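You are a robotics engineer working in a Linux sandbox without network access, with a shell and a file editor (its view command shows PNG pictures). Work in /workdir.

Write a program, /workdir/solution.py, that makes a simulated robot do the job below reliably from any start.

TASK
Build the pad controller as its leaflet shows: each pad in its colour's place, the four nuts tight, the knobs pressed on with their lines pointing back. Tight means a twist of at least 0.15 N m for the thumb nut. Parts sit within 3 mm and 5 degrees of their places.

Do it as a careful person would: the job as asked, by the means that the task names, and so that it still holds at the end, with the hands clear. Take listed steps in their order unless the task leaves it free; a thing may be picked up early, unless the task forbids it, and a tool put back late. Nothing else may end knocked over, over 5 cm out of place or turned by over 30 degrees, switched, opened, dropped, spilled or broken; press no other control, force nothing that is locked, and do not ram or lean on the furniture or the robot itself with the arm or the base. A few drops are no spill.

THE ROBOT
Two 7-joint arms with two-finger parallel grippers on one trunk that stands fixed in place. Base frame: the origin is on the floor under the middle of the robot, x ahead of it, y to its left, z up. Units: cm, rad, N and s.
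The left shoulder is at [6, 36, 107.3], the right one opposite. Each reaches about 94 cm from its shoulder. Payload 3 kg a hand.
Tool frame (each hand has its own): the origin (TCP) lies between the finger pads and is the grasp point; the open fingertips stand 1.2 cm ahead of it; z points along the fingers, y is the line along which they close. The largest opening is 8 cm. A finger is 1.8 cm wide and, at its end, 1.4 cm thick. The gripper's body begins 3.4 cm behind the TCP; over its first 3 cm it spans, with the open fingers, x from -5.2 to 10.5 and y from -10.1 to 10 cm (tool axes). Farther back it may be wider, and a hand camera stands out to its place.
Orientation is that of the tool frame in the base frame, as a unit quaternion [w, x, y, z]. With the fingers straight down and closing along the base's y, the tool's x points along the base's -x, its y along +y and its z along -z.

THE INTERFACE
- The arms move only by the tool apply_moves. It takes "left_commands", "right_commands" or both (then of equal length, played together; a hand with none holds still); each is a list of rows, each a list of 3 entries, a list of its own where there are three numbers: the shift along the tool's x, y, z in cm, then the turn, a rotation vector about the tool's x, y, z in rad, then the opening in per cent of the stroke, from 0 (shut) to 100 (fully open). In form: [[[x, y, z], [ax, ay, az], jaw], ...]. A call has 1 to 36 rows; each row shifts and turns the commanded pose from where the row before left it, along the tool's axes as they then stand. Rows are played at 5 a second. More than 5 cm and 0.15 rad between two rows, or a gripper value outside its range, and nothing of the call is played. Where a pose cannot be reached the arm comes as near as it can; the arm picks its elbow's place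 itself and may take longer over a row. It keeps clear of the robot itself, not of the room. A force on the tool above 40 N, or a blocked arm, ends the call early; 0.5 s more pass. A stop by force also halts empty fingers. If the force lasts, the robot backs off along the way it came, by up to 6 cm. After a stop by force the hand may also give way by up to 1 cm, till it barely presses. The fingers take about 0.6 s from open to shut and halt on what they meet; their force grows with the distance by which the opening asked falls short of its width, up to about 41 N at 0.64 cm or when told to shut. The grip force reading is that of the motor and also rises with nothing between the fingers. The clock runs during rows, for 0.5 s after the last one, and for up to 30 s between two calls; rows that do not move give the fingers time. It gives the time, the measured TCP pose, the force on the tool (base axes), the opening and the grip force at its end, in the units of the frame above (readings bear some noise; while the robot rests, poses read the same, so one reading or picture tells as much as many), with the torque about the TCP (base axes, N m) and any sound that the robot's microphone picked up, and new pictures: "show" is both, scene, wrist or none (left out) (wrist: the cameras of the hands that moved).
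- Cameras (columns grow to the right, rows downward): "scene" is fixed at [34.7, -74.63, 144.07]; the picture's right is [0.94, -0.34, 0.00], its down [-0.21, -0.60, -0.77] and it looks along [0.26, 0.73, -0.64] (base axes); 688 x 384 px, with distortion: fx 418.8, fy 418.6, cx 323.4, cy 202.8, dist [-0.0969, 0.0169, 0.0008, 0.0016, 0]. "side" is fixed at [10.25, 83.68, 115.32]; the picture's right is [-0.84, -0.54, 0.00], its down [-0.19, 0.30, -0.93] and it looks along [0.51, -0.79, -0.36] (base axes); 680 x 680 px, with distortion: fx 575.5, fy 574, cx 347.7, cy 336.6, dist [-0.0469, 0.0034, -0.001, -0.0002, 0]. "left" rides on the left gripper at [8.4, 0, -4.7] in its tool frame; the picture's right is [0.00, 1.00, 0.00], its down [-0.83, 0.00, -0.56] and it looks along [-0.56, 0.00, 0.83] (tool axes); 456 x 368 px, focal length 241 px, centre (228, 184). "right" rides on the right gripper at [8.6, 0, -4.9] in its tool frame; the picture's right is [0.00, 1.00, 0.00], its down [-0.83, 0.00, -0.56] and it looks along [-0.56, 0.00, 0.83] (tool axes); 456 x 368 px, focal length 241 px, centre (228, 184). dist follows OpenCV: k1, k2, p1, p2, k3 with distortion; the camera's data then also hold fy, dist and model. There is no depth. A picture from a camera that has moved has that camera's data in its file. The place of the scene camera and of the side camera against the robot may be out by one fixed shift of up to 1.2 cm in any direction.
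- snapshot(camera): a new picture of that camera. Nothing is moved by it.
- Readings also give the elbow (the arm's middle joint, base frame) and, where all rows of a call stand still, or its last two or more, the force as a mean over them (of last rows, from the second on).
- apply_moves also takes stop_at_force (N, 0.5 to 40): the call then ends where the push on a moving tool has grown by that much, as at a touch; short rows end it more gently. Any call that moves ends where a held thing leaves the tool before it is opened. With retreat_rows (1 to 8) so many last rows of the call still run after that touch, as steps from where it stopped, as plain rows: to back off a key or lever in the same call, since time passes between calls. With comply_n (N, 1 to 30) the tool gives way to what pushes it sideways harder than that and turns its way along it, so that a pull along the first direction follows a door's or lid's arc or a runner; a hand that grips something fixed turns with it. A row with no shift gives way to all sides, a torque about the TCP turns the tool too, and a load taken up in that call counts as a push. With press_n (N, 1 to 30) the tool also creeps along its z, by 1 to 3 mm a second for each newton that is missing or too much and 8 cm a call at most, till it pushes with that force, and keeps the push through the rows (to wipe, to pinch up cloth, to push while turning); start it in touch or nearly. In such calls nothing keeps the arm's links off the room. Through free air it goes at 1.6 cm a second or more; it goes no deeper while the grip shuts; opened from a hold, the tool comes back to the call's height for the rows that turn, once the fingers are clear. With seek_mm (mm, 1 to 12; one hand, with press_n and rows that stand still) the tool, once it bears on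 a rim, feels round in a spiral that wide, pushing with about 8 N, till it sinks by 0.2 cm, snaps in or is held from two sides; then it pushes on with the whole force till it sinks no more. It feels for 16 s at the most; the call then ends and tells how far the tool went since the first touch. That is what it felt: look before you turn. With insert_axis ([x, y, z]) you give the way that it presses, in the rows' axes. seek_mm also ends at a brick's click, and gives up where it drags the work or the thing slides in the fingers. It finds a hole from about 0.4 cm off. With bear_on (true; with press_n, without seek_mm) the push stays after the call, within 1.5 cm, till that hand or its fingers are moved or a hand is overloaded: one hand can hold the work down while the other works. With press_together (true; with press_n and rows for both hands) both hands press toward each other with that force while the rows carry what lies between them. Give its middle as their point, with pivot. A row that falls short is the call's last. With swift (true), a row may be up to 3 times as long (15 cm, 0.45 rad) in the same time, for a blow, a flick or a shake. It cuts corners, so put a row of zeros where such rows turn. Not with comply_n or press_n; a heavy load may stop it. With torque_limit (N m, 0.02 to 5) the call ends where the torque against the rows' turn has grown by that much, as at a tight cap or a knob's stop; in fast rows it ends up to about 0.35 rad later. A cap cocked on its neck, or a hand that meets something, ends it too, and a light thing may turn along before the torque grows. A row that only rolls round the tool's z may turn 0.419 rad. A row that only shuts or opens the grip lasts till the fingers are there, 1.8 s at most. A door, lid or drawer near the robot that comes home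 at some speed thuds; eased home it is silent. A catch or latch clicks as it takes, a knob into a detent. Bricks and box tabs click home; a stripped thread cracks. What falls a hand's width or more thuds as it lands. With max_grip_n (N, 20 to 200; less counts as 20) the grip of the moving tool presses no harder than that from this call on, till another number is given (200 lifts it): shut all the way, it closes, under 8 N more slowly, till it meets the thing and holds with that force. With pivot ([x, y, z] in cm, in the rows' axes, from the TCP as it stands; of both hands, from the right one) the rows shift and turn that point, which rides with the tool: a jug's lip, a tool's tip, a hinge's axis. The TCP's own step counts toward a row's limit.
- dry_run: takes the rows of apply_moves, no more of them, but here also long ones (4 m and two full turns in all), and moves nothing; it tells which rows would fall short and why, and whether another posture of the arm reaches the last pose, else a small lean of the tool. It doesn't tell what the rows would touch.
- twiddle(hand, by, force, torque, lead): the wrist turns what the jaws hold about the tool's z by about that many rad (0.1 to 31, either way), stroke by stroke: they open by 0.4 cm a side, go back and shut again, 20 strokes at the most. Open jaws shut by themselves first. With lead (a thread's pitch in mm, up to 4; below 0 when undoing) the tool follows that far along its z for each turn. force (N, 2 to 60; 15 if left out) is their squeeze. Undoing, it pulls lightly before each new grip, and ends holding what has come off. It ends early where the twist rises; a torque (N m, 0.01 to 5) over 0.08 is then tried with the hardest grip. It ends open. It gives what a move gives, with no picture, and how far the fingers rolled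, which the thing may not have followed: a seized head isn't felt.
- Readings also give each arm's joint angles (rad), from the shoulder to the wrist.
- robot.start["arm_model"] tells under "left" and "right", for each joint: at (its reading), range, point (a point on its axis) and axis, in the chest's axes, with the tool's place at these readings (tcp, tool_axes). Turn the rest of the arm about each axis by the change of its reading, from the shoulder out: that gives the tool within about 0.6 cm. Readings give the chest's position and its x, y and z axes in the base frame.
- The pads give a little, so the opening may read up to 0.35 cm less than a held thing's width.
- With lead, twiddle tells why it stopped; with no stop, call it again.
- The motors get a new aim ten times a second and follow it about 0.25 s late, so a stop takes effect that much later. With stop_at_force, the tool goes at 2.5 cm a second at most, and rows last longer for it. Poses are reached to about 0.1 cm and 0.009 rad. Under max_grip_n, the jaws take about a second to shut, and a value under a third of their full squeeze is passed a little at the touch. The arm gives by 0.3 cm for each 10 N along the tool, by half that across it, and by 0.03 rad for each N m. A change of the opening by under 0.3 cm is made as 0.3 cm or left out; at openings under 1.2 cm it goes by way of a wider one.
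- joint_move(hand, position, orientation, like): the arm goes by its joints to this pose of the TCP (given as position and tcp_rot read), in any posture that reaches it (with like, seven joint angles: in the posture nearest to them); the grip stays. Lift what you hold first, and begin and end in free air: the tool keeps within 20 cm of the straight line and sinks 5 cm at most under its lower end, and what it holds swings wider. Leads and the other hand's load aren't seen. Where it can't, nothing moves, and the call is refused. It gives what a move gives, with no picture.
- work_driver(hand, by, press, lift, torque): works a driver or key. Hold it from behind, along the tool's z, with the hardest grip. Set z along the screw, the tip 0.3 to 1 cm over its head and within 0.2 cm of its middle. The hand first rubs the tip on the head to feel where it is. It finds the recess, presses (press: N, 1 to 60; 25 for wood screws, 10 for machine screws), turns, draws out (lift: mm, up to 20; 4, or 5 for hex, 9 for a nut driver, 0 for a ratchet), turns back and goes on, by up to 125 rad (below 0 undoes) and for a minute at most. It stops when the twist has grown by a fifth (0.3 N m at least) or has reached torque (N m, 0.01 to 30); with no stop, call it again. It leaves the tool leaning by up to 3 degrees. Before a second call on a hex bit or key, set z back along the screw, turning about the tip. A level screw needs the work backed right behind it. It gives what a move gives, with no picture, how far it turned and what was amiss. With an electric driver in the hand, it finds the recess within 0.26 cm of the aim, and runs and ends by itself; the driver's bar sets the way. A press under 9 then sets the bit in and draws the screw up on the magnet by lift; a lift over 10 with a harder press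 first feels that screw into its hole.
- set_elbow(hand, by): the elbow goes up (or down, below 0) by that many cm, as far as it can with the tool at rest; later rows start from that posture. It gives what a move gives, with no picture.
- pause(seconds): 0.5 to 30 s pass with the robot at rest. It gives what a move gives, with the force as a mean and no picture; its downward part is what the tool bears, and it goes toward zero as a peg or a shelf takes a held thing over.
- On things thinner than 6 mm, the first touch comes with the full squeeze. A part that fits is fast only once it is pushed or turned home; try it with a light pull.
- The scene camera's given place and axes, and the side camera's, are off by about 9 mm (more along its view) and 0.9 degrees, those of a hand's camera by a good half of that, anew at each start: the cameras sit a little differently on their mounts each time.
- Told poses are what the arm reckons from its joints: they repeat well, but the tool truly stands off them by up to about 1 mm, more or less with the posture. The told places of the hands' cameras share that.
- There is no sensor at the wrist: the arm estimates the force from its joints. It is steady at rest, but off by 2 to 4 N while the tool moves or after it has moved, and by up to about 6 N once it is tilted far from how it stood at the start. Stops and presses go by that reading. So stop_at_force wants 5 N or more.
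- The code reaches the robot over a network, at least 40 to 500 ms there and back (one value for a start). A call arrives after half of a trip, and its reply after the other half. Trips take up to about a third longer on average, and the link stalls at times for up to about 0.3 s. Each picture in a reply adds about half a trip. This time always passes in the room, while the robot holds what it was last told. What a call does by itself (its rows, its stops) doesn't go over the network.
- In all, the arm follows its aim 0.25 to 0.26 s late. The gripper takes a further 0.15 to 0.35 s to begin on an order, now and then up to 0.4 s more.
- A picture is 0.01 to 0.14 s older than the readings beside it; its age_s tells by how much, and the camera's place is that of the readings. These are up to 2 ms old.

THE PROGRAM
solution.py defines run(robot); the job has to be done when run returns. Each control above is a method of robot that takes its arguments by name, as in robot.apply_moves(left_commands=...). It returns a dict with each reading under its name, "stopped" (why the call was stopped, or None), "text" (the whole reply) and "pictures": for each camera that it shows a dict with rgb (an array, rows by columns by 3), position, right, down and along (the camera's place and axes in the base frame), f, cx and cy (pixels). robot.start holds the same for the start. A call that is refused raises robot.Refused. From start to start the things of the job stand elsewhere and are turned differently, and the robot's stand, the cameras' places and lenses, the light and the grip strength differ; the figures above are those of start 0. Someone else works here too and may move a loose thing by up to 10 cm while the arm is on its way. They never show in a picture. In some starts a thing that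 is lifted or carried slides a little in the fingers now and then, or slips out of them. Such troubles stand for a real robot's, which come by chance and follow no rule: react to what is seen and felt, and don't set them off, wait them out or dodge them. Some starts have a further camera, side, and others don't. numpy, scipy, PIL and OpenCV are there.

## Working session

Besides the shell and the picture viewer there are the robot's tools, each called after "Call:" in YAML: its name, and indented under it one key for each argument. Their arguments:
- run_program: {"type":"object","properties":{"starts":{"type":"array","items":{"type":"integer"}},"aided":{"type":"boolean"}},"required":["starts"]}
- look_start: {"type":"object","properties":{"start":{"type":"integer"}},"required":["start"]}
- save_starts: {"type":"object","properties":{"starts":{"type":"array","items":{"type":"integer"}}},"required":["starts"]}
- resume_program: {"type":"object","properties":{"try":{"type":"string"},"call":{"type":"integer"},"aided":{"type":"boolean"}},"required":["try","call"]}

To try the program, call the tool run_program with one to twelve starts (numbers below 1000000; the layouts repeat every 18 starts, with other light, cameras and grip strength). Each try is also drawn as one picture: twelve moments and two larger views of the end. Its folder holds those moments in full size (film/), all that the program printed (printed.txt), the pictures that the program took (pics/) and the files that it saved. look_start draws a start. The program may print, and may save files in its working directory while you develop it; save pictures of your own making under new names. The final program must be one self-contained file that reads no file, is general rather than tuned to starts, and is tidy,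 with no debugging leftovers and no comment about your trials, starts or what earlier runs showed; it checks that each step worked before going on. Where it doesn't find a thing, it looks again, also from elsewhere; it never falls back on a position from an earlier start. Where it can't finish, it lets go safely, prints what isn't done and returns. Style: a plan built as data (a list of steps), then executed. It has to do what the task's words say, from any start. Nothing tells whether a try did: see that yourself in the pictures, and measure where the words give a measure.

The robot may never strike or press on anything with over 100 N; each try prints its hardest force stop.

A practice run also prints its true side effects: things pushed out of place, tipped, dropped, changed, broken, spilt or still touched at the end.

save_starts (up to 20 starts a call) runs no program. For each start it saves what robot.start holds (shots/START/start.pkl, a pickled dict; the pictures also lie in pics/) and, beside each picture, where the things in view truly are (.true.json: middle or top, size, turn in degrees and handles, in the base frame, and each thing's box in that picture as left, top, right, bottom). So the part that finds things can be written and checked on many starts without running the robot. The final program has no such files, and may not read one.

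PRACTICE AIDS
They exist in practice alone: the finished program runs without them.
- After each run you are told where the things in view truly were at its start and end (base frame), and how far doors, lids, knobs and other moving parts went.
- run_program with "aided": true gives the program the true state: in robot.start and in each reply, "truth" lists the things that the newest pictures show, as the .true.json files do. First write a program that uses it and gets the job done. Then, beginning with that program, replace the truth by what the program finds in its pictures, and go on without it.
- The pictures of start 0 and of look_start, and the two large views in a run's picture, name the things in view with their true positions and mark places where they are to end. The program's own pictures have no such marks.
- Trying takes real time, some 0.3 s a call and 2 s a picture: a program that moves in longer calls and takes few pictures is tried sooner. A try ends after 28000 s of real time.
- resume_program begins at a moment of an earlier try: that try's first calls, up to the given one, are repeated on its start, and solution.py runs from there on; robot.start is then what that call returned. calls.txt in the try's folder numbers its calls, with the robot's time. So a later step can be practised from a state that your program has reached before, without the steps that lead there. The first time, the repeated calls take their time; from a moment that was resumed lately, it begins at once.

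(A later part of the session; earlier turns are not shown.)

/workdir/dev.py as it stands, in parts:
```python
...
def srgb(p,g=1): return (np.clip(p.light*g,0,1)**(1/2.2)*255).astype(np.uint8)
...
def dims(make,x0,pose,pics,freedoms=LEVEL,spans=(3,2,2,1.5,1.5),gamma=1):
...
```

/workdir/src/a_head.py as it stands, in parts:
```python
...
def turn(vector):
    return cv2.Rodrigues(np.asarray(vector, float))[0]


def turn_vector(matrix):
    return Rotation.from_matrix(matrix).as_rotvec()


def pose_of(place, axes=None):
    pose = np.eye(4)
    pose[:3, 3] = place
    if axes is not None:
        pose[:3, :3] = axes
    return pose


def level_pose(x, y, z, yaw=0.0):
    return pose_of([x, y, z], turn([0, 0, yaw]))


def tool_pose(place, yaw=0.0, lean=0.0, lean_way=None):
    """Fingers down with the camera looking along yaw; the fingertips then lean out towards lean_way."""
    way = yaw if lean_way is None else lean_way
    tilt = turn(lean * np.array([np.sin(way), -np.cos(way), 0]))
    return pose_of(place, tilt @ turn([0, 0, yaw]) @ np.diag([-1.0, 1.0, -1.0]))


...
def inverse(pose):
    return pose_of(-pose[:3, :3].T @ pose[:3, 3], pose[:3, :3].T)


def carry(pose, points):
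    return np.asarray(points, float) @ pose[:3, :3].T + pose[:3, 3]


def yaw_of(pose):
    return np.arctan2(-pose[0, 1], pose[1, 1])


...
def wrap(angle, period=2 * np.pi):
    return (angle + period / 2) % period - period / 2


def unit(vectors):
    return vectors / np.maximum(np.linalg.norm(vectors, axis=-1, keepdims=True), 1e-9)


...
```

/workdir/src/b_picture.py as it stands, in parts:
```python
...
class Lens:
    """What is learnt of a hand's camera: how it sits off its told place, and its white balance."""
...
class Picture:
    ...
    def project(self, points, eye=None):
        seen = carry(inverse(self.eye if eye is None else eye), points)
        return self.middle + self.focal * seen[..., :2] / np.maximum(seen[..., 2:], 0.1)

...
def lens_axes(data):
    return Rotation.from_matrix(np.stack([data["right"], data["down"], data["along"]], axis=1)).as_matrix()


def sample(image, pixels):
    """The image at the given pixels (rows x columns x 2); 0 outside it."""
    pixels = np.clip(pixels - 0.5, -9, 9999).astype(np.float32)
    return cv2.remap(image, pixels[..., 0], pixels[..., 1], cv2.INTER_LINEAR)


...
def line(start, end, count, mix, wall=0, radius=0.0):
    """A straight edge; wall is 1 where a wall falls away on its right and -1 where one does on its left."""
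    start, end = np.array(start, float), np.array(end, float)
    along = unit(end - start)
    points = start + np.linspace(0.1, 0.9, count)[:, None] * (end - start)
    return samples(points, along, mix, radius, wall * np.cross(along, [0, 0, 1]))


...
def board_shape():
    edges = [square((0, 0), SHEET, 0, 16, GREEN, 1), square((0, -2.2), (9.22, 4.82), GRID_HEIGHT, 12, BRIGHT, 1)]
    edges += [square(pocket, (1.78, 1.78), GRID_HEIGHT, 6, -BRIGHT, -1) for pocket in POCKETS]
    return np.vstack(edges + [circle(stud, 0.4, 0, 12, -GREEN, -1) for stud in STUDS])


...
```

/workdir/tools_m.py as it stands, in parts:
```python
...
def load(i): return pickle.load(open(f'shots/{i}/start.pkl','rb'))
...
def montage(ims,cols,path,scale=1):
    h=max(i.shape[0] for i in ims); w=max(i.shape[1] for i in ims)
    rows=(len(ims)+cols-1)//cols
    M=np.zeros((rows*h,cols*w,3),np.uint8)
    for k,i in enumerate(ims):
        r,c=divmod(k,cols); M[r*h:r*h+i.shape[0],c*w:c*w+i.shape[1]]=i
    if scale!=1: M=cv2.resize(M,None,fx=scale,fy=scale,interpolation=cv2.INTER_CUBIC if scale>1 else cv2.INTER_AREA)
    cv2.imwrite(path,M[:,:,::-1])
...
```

View /workdir/tmp/m1.png

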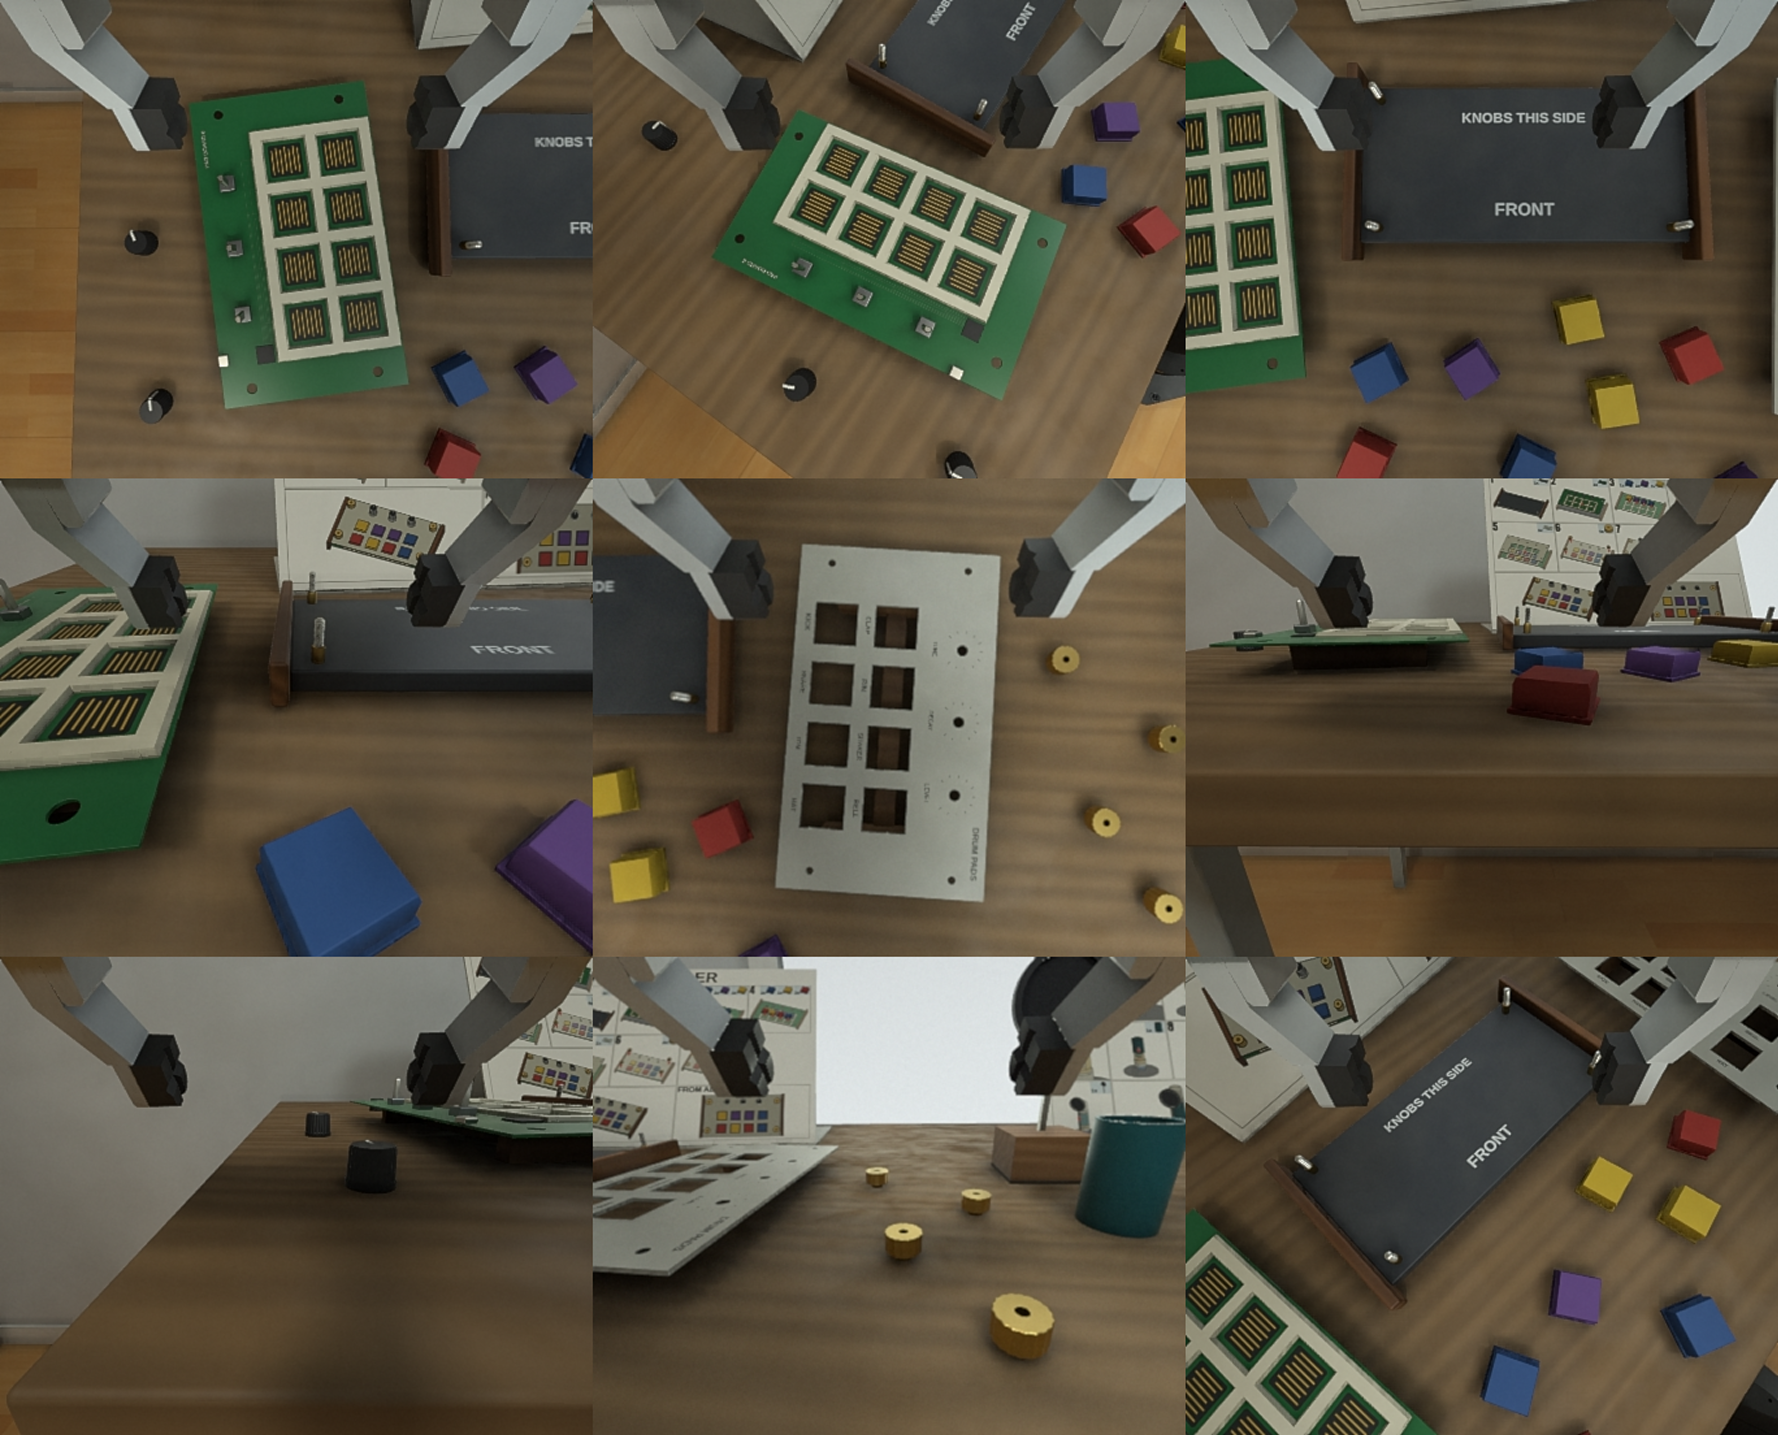

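View /workdir/runs/006_start0/pics/000_side.png

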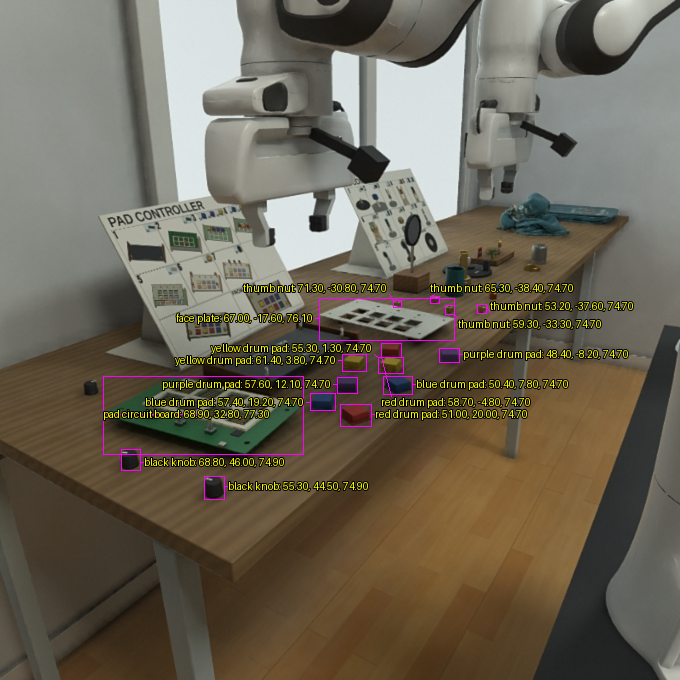

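```bash
cd /workdir; cat > src/c_hand.py <<'EOF'
# ---------------------------------------------------------------- the hands

class Trouble(Exception):
    """A step has gone wrong."""


class Hand:
    def __init__(self, robot, name):
        self.robot, self.name = robot, name
        self.side = 1 if name == "left" else -1
        self.shoulder = np.array(robot.start["chest position"]) + [6, 36 * self.side, 0]
        self.lens = Lens(np.zeros(6), np.ones(3))
        self.read(robot.start)
        self.aim, self.jaw = self.pose, 8.0

    def read(self, reply):
        axes = Rotation.from_quat(np.roll(reply[f"{self.name}_tcp_rot"], -1)).as_matrix()
        self.pose = pose_of(reply[f"{self.name}_position"], axes)
        self.width, self.force = reply[f"{self.name}_width"], np.array(reply[f"{self.name}_wrist_force"])
        self.reply = reply

    def easy_yaw(self, place):
        """The yaw at which the wrist is in the middle of its range."""
        return np.arctan2(place[1] - self.shoulder[1], place[0] - self.shoulder[0]) - 0.785 * self.side

    def split(self, pose):
        """A tool pose as place, tilt and yaw, the yaw counted through the wrist's range."""
        axis = np.cross([0, 0, -1], pose[:3, 2])
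        tilt = unit(axis) * np.arccos(np.clip(-pose[2, 2], -1, 1))
        easy = self.easy_yaw(pose[:3, 3])
        return np.r_[pose[:3, 3], tilt, easy + wrap(yaw_of(turn(-tilt) @ pose[:3, :3]) - easy)]

    def rows(self, poses, step=4.5):
        rows, aim = [], self.aim
        for pose in poses:
            start, end = self.split(aim), self.split(pose)
            way = end - start
            count = int(max(np.linalg.norm(way[:3]) / step, (np.linalg.norm(way[3:6]) + abs(way[6])) / 0.14)) + 1
            for share in np.arange(1, count + 1) / count:
                now = start + share * way
                following = pose_of(now[:3], turn(now[3:6]) @ tool_pose(now[:3], now[6])[:3, :3])
                change, aim = inverse(aim) @ following, following
                rows.append([change[:3, 3].tolist(), turn_vector(change[:3, :3]).tolist(), self.jaw / 0.08])
        return rows

    def go(self, *poses, step=4.5, rest=0, **options):
        """Goes through the poses in straight lines; False where the move was stopped."""
        rows = self.rows(list(poses) + [poses[-1]] * rest, step)
        for first in range(0, len(rows), 36):
            self.read(self.robot.apply_moves(**{f"{self.name}_commands": rows[first:first + 36]}, **options))
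            if self.reply["stopped"]:
                self.aim = self.pose
                return False
        self.aim = poses[-1]
        return True

    def set_jaw(self, opening, **options):
        self.jaw = float(np.clip(opening, 0, 8))
        self.go(self.aim, **options)

    def miss(self, pose):
        return np.r_[pose[:3, 3] - self.pose[:3, 3], turn_vector(pose[:3, :3] @ self.pose[:3, :3].T)]

    def settle(self, pose, tries=5, near=0.035):
        """Makes up for the joints' friction, till the tool stands at the pose."""
        for _ in range(tries):
            miss = self.miss(pose)
            if np.linalg.norm(miss[:2]) < near and abs(miss[2]) < 0.06 and abs(miss[3:]).max() < 0.003:
                break
            self.go(pose_of(self.aim[:3, 3] + 0.7 * miss[:3], turn(0.7 * miss[3:]) @ self.aim[:3, :3]), rest=1)

    def picture(self):
        data = self.robot.snapshot(camera=self.name)["pictures"][self.name]
        return Picture(data, self.lens, pose_of(self.pose[:3, 3], lens_axes(data) @ LENS_AXES.T), self.width)

    def view_pose(self, target, distance, yaw=0.0, lean=0.0):
        axes = tool_pose(target, yaw, lean)[:3, :3]
        return pose_of(target[:3] - axes @ (distance * LENS_AXES[:, 2] + [8.5, 0, -4.8]), axes)
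EOF
cat > exlib.py <<'EOF'
import pickle
np.set_printoptions(suppress=True,precision=3,linewidth=200)
def ps(T): return f'[{T[0,3]:.3f} {T[1,3]:.3f} {T[2,3]:.3f} yaw {yaw_of(T):.4f} tilt {T[0,2]:.4f} {T[1,2]:.4f}]'
def snap(h,tag):
    p=h.picture(); pickle.dump(dict(raw=(p.raw**(1/2.2)*255).round().astype(np.uint8),told=p.told,tool=p.tool,opening=p.opening,error=h.lens.error,f=p.focal,mid=p.middle),open(tag+'.pk','wb')); return p
def view(h,target,d,yaw,lean,tag):
    h.go(h.view_pose(np.array(target,float),d,yaw,lean),rest=3); return snap(h,tag)
def st(h,tag=''):
    r=h.reply; m=-h.miss(h.aim)
    print(tag,'t',r['time_s'],'p',h.pose[:3,3],'e',m[:3],m[3:].round(4).tolist(),'F',h.force,r[h.name+'_torque'],'w',h.width,r[h.name+'_gripper_force'],r['stopped'],r.get('sound',''))
def tr(h,name):
    for t in h.reply.get('truth',[]):
        if name in t['name']: print('   truth',t['name'],t['centre'],t['yaw'],t['tilt'],t['foot_top_z'])
EOF
cat > mk.sh <<'EOF'
#!/bin/bash
# usage: mk.sh experiment.py
cd /workdir; cat src/[a-y]_*.py exlib.py "$1" > solution.py; python -m py_compile solution.py
EOF
chmod +x mk.sh
cat >> dev.py <<'EOF'
def lp(run,tag,lens=None):
    d=pickle.load(open(glob.glob(f'/workdir/runs/{run:03d}_*/{tag}.pk')[0],'rb'))
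    T=d['told'];lens=lens or Lens(d['error'].copy(),np.ones(3))
    return Picture(dict(f=d['f'],cx=d['mid'][0],cy=d['mid'][1],position=T[:3,3],right=T[:3,0],down=T[:3,1],along=T[:3,2],rgb=d['raw']),lens,d['tool'],d['opening'])
def sh(run,tags,cols=3,scale=1.4,g=1.5,path='/workdir/tmp/m1.png'):
    montage([srgb(lp(run,t),g)[::-1,::-1] for t in tags.split()],cols,path,scale)
EOF
cat > ex2.py <<'EOF'
def run(robot):
    print([k for k in robot.start if k not in('pictures','text')])
    L=Hand(robot,'left')
    B=level_pose(68.9,32.8,76.16,np.radians(7)); B=level_pose(68.9,32.8,76.16,0.122)
    import json
    c=np.array([68.9,32.8,76.2])
    pics=[view(L,c,d,y,l,f'b{i}') for i,(d,y,l) in enumerate([(32,0,-.45),(27,-1.2,-.45),(27,1.2,-.45),(24,0,-.1)])]
    f=fit(board_shape(),B,pics,UPRIGHT,(10,8,6,4,3,2,1.5),calibrate=True);print(ps(f.pose),f.share,L.lens.error)
    c=np.array([73.4,8,76.])
    for i,(d,y,l) in enumerate([(28,0,-.35),(28,-.7,-.3),(28,.5,-.3),(24,0,0.0)]): view(L,c,d,y,l,f'c{i}')
    for i,s in enumerate(STUDS):
        p=carry(level_pose(73.4,8,77,-1.572),[*s,0])
        for j,y in enumerate((-.7,.3)): view(L,p,15,y,0.0,f's{i}{j}'); st(L)
    print(L.reply['text'])
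EOF
./mk.sh ex2.py; python - <<'EOF'
import pickle
d=pickle.load(open('/workdir/shots/0/start.pkl','rb'));print(list(d))
EOF
cat m5.py | head -40
```

```text
['stopped', 'text', 'time_s', 'left_position', 'left_tcp_rot', 'left_wrist_force', 'left_torque', 'left_width', 'left_gripper_force', 'left_joint angles', 'left_elbow', 'right_position', 'right_tcp_rot', 'right_wrist_force', 'right_torque', 'right_width', 'right_gripper_force', 'right_joint angles', 'right_elbow', 'chest position', 'chest axes', 'pictures', 'arm_model']
from dev import *
from tools_m import cam
LL=Lens(np.array([0,0,-1.,0,0,0]),np.ones(3));LR=Lens(np.zeros(6),np.ones(3))
P=lambda r,ts,l:[mkpic(cam(r,t),l) for t in ts.split()]
pl=P(4,'b0 b1 b2 b5 b7 b8',LL)+P(3,'board1 board2 board3',LL)
f=fit(board_shape(),level_pose(68.9,32.8,76.16,.122),pl,UPRIGHT,(8,6,4,3,2,1.5,1.5),calibrate=True);print(ps(f.pose),f[1:],LL.error.round(4))
pr=P(4,'f0 f1 f2 f3',LR)+P(3,'plate1 plate2',LR)
f=fit(plate_shape(),level_pose(67,-17.6,76.2,3.07),pr,UPRIGHT,(8,6,4,3,2,1.5,1.5),calibrate=True);print(ps(f.pose),f[1:],LR.error.round(4))

def base(r,hy):
    return np.vstack([rod(s,r,1.05,2.05,6,BLUE) for s in STUDS]+[line((11,hy,0),(-11,hy,0),10,np.array([-1.,0,1.2]),1)])
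bl=P(4,'c0 c3 c1 b5 b1 b2 b3',LL)+P(3,'case1 case2 leaf1 leaf2',LL)
sh,(T,)=dims(base,dict(r=.28,hy=6.0),level_pose(73.4,8.0,75.65,-1.573),bl,UPRIGHT,gamma=.2)
br=P(4,'c4 c5 f1 f2 f3 f0',LR)
sh,(T2,)=dims(base,dict(r=.28,hy=6.0),level_pose(73.3,8.1,75.65,-1.573),br,UPRIGHT,gamma=.2)
for p in bl: dims(lambda: base(.29,5.95),{},T,[p],gamma=.2)
montage([crop(p,[(sh,T)],carry(T,[*s,1.2]),20,6,gamma=.2) for p in bl[:2]+bl[7:9] for s in STUDS]+[crop(p,[(sh,T2)],carry(T2,[*s,1.2]),20,6,gamma=.2) for p in br[:2] for s in STUDS],8,'tmp/m1.png')
```

Call:
run_program:
  starts: [0]
  aided: true

```text
start 0: the program ran to its end; ended at 60 s after 32 calls; force stops 0; side effects: none; picture: runs/007_start0/film.png
truly, at the start (base frame, cm): pad circuit board middle [68.9, 32.8, 77.3], turned 7.0 degrees; face plate middle [67.0, -17.6, 76.1], turned 176.0 degrees; yellow drum pad middle [61.4, 3.8, 74.7], turned -79.0 degrees; purple drum pad middle [57.6, 12.1, 74.7], turned 33.0 degrees; purple drum pad middle [48.4, -8.2, 74.7], turned -61.0 degrees; blue drum pad middle [50.4, 7.8, 74.7], turned 64.0 degrees; red drum pad middle [51.0, 20.0, 74.7], turned -24.0 degrees; yellow drum pad middle [55.3, 1.3, 74.7], turned 98.0 degrees; red drum pad middle [58.7, -4.8, 74.7], turned -67.0 degrees; blue drum pad middle [57.4, 19.2, 74.7], turned 117.0 degrees; thumb nut middle [59.3, -33.3, 74.7], turned -135.0 degrees; thumb nut middle [65.3, -38.4, 74.7], turned 54.0 degrees; thumb nut middle [53.2, -37.6, 74.7], turned 56.0 degrees; thumb nut middle [71.3, -30.8, 74.7], turned 43.0 degrees; black knob middle [55.3, 44.5, 74.9], turned -83.0 degrees; black knob middle [68.8, 46.0, 74.9], turned -67.0 degrees
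truly, at the end (base frame, cm): pad circuit board middle [68.9, 32.8, 77.3], turned 7.0 degrees; face plate middle [67.0, -17.6, 76.1], turned 176.0 degrees; yellow drum pad middle [61.4, 3.8, 74.7], turned -79.0 degrees; purple drum pad middle [57.6, 12.1, 74.7], turned 33.0 degrees; purple drum pad middle [48.4, -8.2, 74.7], turned -61.0 degrees; blue drum pad middle [50.4, 7.8, 74.7], turned 64.0 degrees; red drum pad middle [51.0, 20.0, 74.7], turned -24.0 degrees; yellow drum pad middle [55.3, 1.3, 74.7], turned 98.0 degrees; red drum pad middle [58.7, -4.8, 74.7], turned -67.0 degrees; blue drum pad middle [57.4, 19.2, 74.7], turned 117.0 degrees; thumb nut middle [59.3, -33.3, 74.7], turned -135.0 degrees; thumb nut middle [65.3, -38.4, 74.7], turned 54.0 degrees; thumb nut middle [53.2, -37.6, 74.7], turned 56.0 degrees; thumb nut middle [71.3, -30.8, 74.7], turned 43.0 degrees; black knob middle [55.3, 44.5, 74.9], turned -83.0 degrees; black knob middle [68.8, 46.0, 74.9], turned -67.0 degrees
['stopped', 'time_s', 'left_position', 'left_tcp_rot', 'left_wrist_force', 'left_torque', 'left_width', 'left_gripper_force', 'left_joint angles', 'left_elbow', 'right_position', 'right_tcp_rot', 'right_wrist_force', 'right_torque', 'right_width', 'right_gripper_force', 'right_joint angles', 'right_elbow', 'chest position', 'chest axes', 'truth', 'arm_model']
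[68.907 32.822 76.147 yaw 0.1269 tilt 0.0000 0.0000] 0.9653465346534653 [ 0.021  0.08  -1.473 -0.003  0.004  0.004]
 t 35.2 p [78.46 19.09 84.59] e [-0.002  0.037 -0.013] [0.0021, 0.0056, 0.0021] F [-1.9 -0.1  1. ] [-0.16, -0.17, -0.1] w 7.99 0.0 None 
 t 38.7 p [78.45 19.1  84.54] e [-0.024 -0.013 -0.063] [0.0017, 0.0023, -0.0009] F [-0.1 -0.4 -1.1] [-0.09, 0.13, -0.15] w 7.99 0.0 None 
 t 41.5 p [78.38  0.28 84.63] e [-0.056  3.427  0.026] [-0.0019, 0.0007, 0.1533] F [-0.6  0.7  0.3] [-0.01, 0.09, -0.19] w 7.99 0.1 None 
 t 45.1 p [78.39  0.37 84.52] e [-0.058  3.457 -0.084] [-0.002, -0.0003, 0.1516] F [ 0.1  0.  -0.8] [-0.03, 0.1, -0.16] w 7.99 0.0 None 
 t 48.9 p [65.07 20.8  84.59] e [-3.392  1.735 -0.013] [-0.0005, 0.0044, 0.1571] F [-0.3 -0.8 -0.5] [0.03, 0.11, -0.08] w 7.99 0.1 None 
 t 52.5 p [65.09 20.85 84.59] e [-3.385  1.725 -0.013] [-0.0003, 0.002, 0.156] F [-0.8  0.1  0.1] [-0.15, -0.09, 0.02] w 7.99 0.0 None 
 t 56.0 p [68.56 -1.17 84.55] e [ 0.124  1.965 -0.053] [0.0026, 0.0012, 0.1615] F [ 0.4 -0.1 -0.3] [-0.13, 0.01, -0.01] w 7.99 0.0 None 
 t 59.5 p [68.51 -1.13 84.58] e [ 0.062  1.945 -0.023] [-0.0023, 0.0017, 0.1599] F [ 0.2  2.1 -1.1] [-0.18, 0.22, -0.16] w 7.99 0.0 None 
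time_s: 59.5
left_position: [68.51, -1.13, 84.58]
left_tcp_rot: [-0.001, -0.228, 0.974, -0.001]
left_wrist_force: [0.2, 2.1, -1.1]
left_mean force: [0.13, 1.7, -0.98]
left_torque: [-0.18, 0.22, -0.16]
left_width: 7.99
left_gripper_force: 0.0
left_joint angles: [0.548, 0.82, -0.017, 1.424, 0.019, 0.897, 0.984]
left_elbow: [30.61, 21.11, 122.8]
right_position: [40.7, -5.32, 105.36]
right_tcp_rot: [0.0, -0.001, 1.0, 0.0]
right_wrist_force: [0.0, -0.3, 0.3]
right_mean force: [-0.1, -0.22, 0.35]
right_torque: [0.1, 0.02, -0.11]
right_width: 7.99
right_gripper_force: 0.0
right_joint angles: [0.616, -0.234, 0.103, 2.375, 0.028, 0.998, 0.7]
right_elbow: [6.09, -34.9, 139.89]
left joints allow a turn about the tool's z of: [5.061, 0.0]
chest position: [-0.01, -0.01, 107.29]
chest axes: [[1.0, 0.0, 0.0], [0.0, 1.0, 0.0], [0.0, 0.0, 1.0]]
```

```bash
cd /workdir; python - <<'EOF'
import pickle,pprint
d=pickle.load(open('/workdir/shots/0/start.pkl','rb'))
for s in ('left','right'):
    m=d['arm_model'][s]
    print(s); pprint.pprint(m,width=200,compact=True)
EOF
cat runs/007_start0/calls.txt; grep -i "allow" -r runs/*/printed.txt | head; cat kin.py
```

```text
left
{'at': [0.01972, -0.33947, -0.01379, 2.49669, -0.00576, 0.98524, 0.0089],
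 'axis': [[0.0, 0.0, -1.0], [0.0197, 0.9998, 0.0], [0.3329, -0.0066, -0.9429], [0.0067, 1.0, -0.0046], [-0.8329, 0.0081, 0.5534], [0.0099, 1.0, 0.0002], [0.0009, -0.0002, 1.0]],
 'point': [[6.0, 36.0, 0.0], [6.0, 36.0, 0.0], [-4.52, 36.21, 29.8], [3.26, 36.17, 32.54], [39.81, 35.86, 18.16], [39.81, 35.86, 18.16], [48.6, 35.77, 7.46]],
 'range': [[-2.86234, 2.86234], [-1.72788, 1.72788], [-2.86234, 2.86234], [0.10472, 3.03687], [-2.86234, 2.86234], [-0.57596, 3.12414], [-3.64774, 2.07694]],
 'slides': [False, False, False, False, False, False, False],
 'tcp': [48.59, 35.77, -2.54],
 'tool_axes': [[-1.0, 0.001, 0.0009], [0.001, 1.0, 0.0002], [-0.0009, 0.0002, -1.0]]}
right
{'at': [0.61837, -0.23318, 0.1021, 2.37592, 0.02775, 0.99815, 0.70127],
 'axis': [[0.0, 0.0, 1.0], [-0.5797, 0.8149, 0.0], [-0.1883, -0.134, 0.9729], [-0.6574, 0.7531, -0.0235], [0.6414, 0.543, -0.542], [-0.6462, 0.7632, -0.0003], [0.0001, -0.0003, -1.0]],
 'point': [[6.0, -36.0, 0.0], [6.0, -36.0, 0.0], [0.05, -40.23, 30.74], [6.07, -34.92, 32.64], [33.96, -11.01, 18.76], [33.96, -11.01, 18.76], [40.68, -5.32, 8.06]],
 'range': [[-2.86234, 2.86234], [-1.72788, 1.72788], [-2.86234, 2.86234], [0.10472, 3.03687], [-2.86234, 2.86234], [-0.57596, 3.12414], [-3.64774, 2.07694]],
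 'slides': [False, False, False, False, False, False, False],
 'tcp': [40.68, -5.33, -1.94],
 'tool_axes': [[-1.0, -0.0013, -0.0001], [-0.0013, 1.0, -0.0003], [0.0001, -0.0003, -1.0]]}
1 2.4 s apply_moves
2 2.7 s snapshot
3 6.9 s apply_moves
4 7.2 s snapshot
5 13.7 s apply_moves
6 14.0 s snapshot
7 18.0 s apply_moves
8 18.3 s snapshot
9 21.4 s apply_moves
10 21.8 s snapshot
11 24.7 s apply_moves
12 25.1 s snapshot
13 28.9 s apply_moves
14 29.3 s snapshot
15 32.1 s apply_moves
16 32.4 s snapshot
17 35.2 s apply_moves
18 35.5 s snapshot
19 38.7 s apply_moves
20 39.0 s snapshot
21 41.5 s apply_moves
22 41.9 s snapshot
23 45.1 s apply_moves
24 45.5 s snapshot
25 48.9 s apply_moves
26 49.2 s snapshot
27 52.5 s apply_moves
28 52.8 s snapshot
29 56.0 s apply_moves
30 56.4 s snapshot
31 59.5 s apply_moves
32 59.8 s snapshot
runs/003_start0/printed.txt:right joints allow a turn about the tool's z of: [1.92, -4.712]
runs/005_start0/printed.txt:left joints allow a turn about the tool's z of: [4.538, -2.793]
runs/005_start0/printed.txt:left joints allow a turn about the tool's z of: [4.538, -2.793]
runs/007_start0/printed.txt:left joints allow a turn about the tool's z of: [5.061, 0.0]
from tools_m import *
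from base import *
from scipy.optimize import least_squares
def fk(m,q):
    R=np.eye(3);t=np.zeros(3)
    for a,p,q0,qi in zip(m['axis'],m['point'],m['at'],q):
        a=np.array(a);Ri=Rot.from_rotvec(a/np.linalg.norm(a)*(qi-q0)).as_matrix();p=np.array(p)
        t=t+R@(p-Ri@p);R=R@Ri
    return R@m['tcp']+t+[0,0,107.29],R@np.array(m['tool_axes']).T
def ik(m,p,R,q0=None):
    lo,hi=np.array(m['range']).T
    def f(q):
        a,b=fk(m,q);return np.r_[a-p,30*Rot.from_matrix(b@R.T).as_rotvec()]
    s=least_squares(f,np.array(m['at']) if q0 is None else q0,bounds=(lo,hi));return s.x,np.linalg.norm(s.fun)
if __name__=='__main__':
    m=load(0)['arm_model']['left']
    for z in (75.5,78,82,90,100):
      for pitch in (0,0.15,0.3,0.5,0.7):
        for x in np.arange(76,102,0.5):
            q,e=ik(m,np.array([x,36,z]),down(0,pitch))
            if e>0.02: break
            ql=q
        print(z,pitch,'reach',x-6.5,ql.round(2))
```

```bash
cd /workdir; python - <<'EOF'
from dev import *
sh(7,'c0 c1 c2 c3 s00 s01 s10 s11 s20 s21 s30 s31',4,1.05)
EOF
```

```text
(no output)
```

View /workdir/tmp/m1.png

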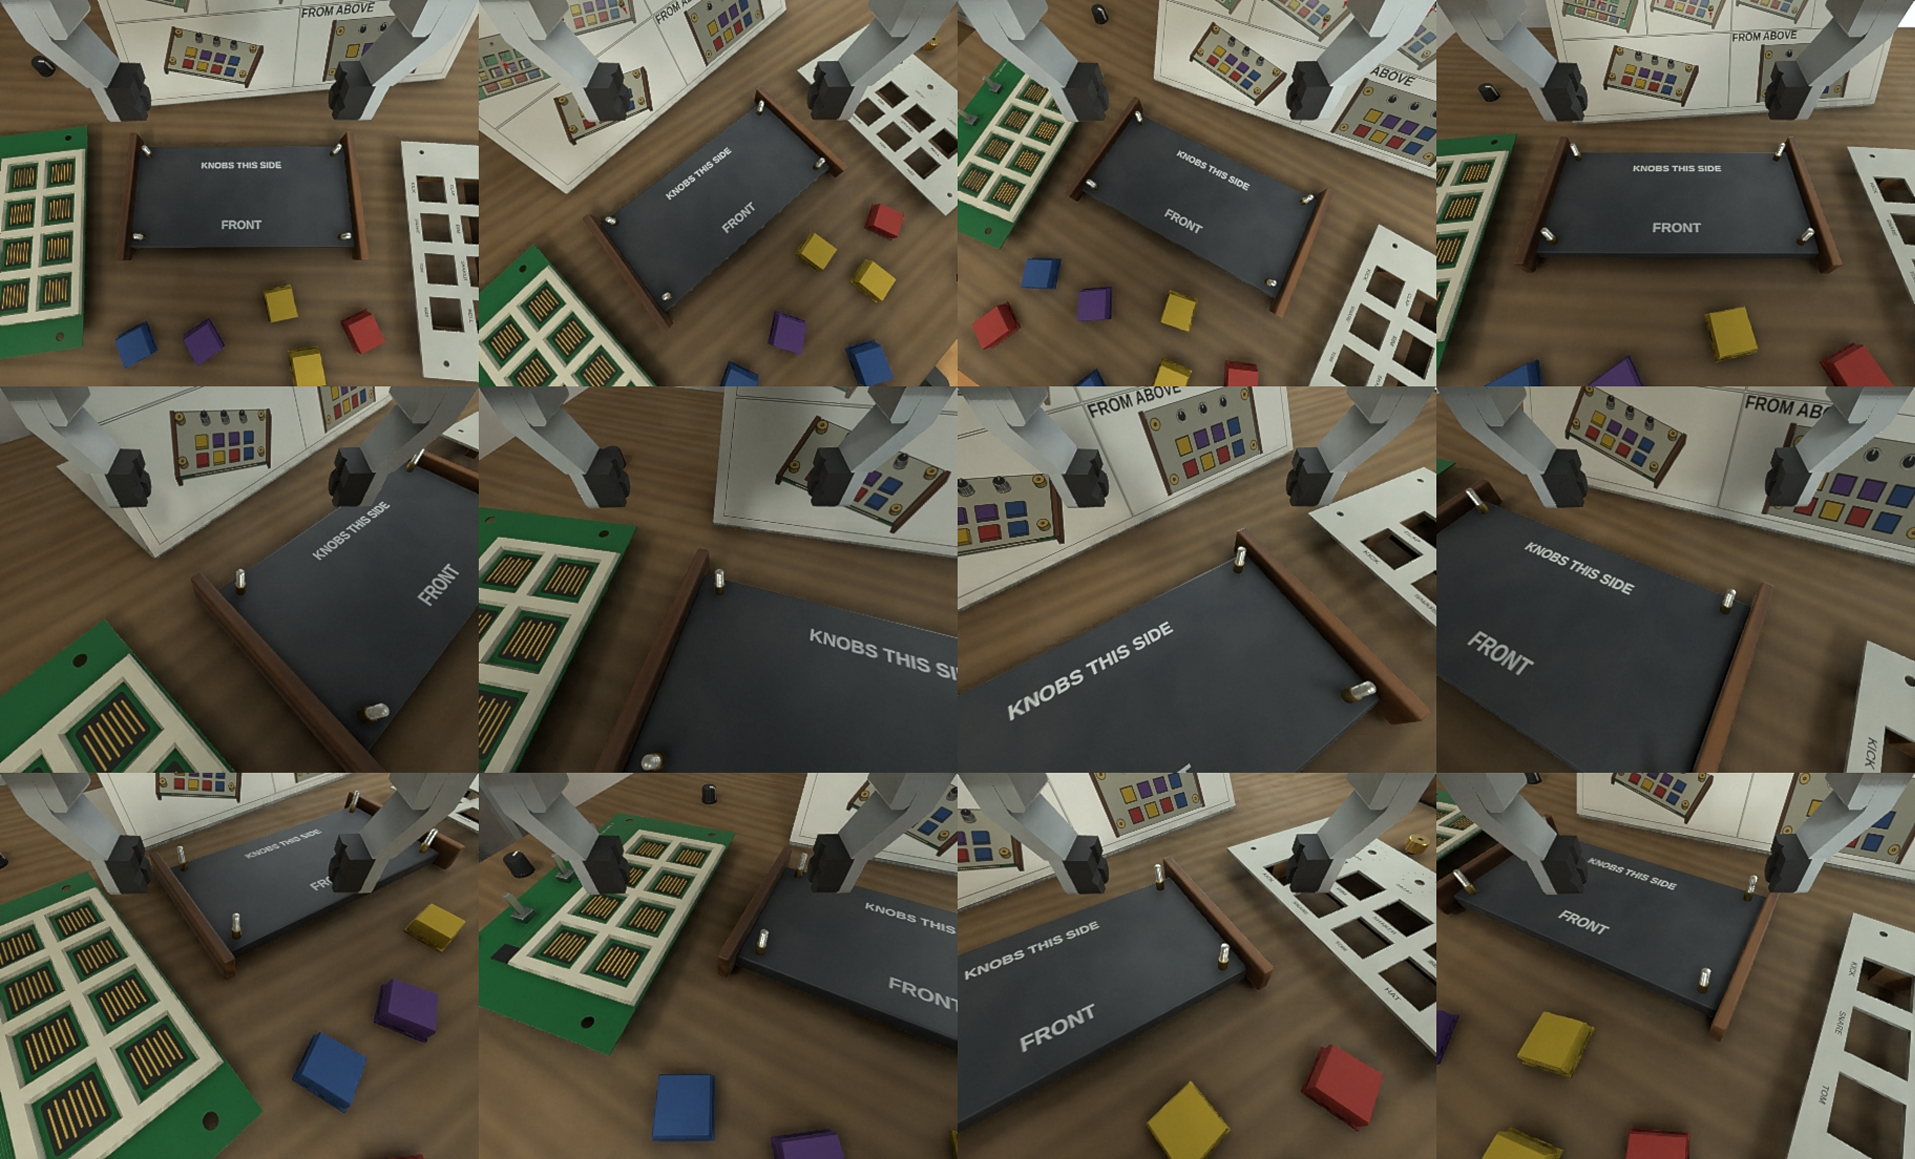

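```bash
cd /workdir; cat > m6.py <<'EOF'
from dev import *
LL=Lens(np.array([0,0,-1.4,0,0,0]),np.ones(3))
pb=[lp(7,f'b{i}',LL) for i in range(4)]
f=fit(board_shape(),level_pose(68.9,32.8,76.16,.122),pb,UPRIGHT,(8,6,4,3,2,1.5,1.5),calibrate=True);print(ps(f.pose),f[1:],LL.error.round(4))
pc=[lp(7,t,LL) for t in 'c0 c1 c2 c3 s00 s01 s10 s11 s20 s21 s30 s31'.split()]
def base(r):
    return np.vstack([rod(s,r,1.2,2.2,6,BLUE) for s in STUDS])
shp,(T,)=dims(base,dict(r=.28),level_pose(73.4,8.0,75.5,-1.573),pc,LEVEL,gamma=.2)
for k in (pc[:4],pc[4:8],pc[8:]): dims(base,dict(r=.28),T,k,LEVEL,gamma=.2)
def rect(p,T,hx,hy,s=100,cy=0):
    X,Y=np.meshgrid(np.arange(-hx*s,hx*s+1)/s,cy-np.arange(-hy*s,hy*s+1)/s)
    return sample(p.light,p.project(carry(T,np.stack([X,Y,0*X],-1))))
for z in (75.4,75.5,75.6,75.7):
    T[2,3]=z
    out=[]
    for p in [pc[i] for i in (0,1,2,3,6,7)]:
        for cy in (3.7,-3.6):
            I=rect(p,T,5.5,1.2,50,cy).mean(2);w=np.clip(I-np.median(I)*1.3,0,None);w/=w.sum()
            yy,xx=np.indices(I.shape);out+=[(w*xx).sum()/50-5.5,cy+1.2-(w*yy).sum()/50]
    print(z);print(np.array(out).reshape(-1,4))
T[2,3]=75.5
ims=[]
for i in (3,6,7):
  for cy in (3.7,-3.6):
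    I=(np.clip(rect(pc[i],T,5.5,.9,160,cy)*2.5,0,1)**(1/2.2)*255).astype(np.uint8)
    for x in np.arange(-5,5.1,.5): u=int((x+5.5)*160);cv2.line(I,(u,0),(u,25),(255,0,0),1);cv2.putText(I,str(x),(u+2,20),0,.5,(255,255,0))
    ims.append(I)
montage(ims,1,'tmp/m1.png')
EOF
python m6.py
```

```text
[68.907 32.822 76.145 yaw 0.1268 tilt 0.0000 0.0000] (np.float64(0.9652605459057072), 778) [ 0.02   0.078 -1.471 -0.003  0.004  0.004]
379 0.234 {'r': 0.278}
    [73.495 8.019 75.500 yaw -1.5715 tilt 0.0000 0.0000]
186 0.156 {'r': 0.293}
    [73.487 8.032 75.500 yaw -1.5722 tilt 0.0000 0.0000]
97 0.155 {'r': 0.273}
    [73.502 8.019 75.500 yaw -1.5712 tilt 0.0000 0.0000]
104 0.234 {'r': 0.261}
    [73.502 8.020 75.500 yaw -1.5723 tilt 0.0000 0.0000]
75.4
[[ 0.138  3.672 -0.034 -3.52 ]
 [ 0.195  3.68  -0.024 -3.518]
 [ 0.127  3.675 -0.079 -3.538]
 [ 0.131  3.779 -0.113 -3.454]
 [ 0.152  3.745  3.561 -3.311]
 [-0.188  3.738 -0.328 -3.536]]
75.5
[[ 0.138  3.634 -0.033 -3.533]
 [ 0.176  3.644 -0.043 -3.528]
 [ 0.141  3.635 -0.064 -3.552]
 [ 0.127  3.694 -0.11  -3.504]
 [ 0.17   3.7    3.568 -3.311]
 [-0.11   3.69  -0.249 -3.535]]
75.6
[[ 0.137  3.597 -0.032 -3.546]
 [ 0.156  3.609 -0.062 -3.539]
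 [ 0.155  3.596 -0.048 -3.566]
 [ 0.127  3.61  -0.11  -3.555]
 [ 0.188  3.656  3.574 -3.31 ]
 [-0.032  3.643 -0.17  -3.534]]
75.7
[[ 0.137  3.559 -0.031 -3.558]
 [ 0.136  3.573 -0.081 -3.549]
 [ 0.168  3.557 -0.033 -3.58 ]
 [ 0.129  3.526 -0.107 -3.605]
 [ 0.206  3.612  3.581 -3.31 ]
 [ 0.046  3.596 -0.091 -3.533]]
```

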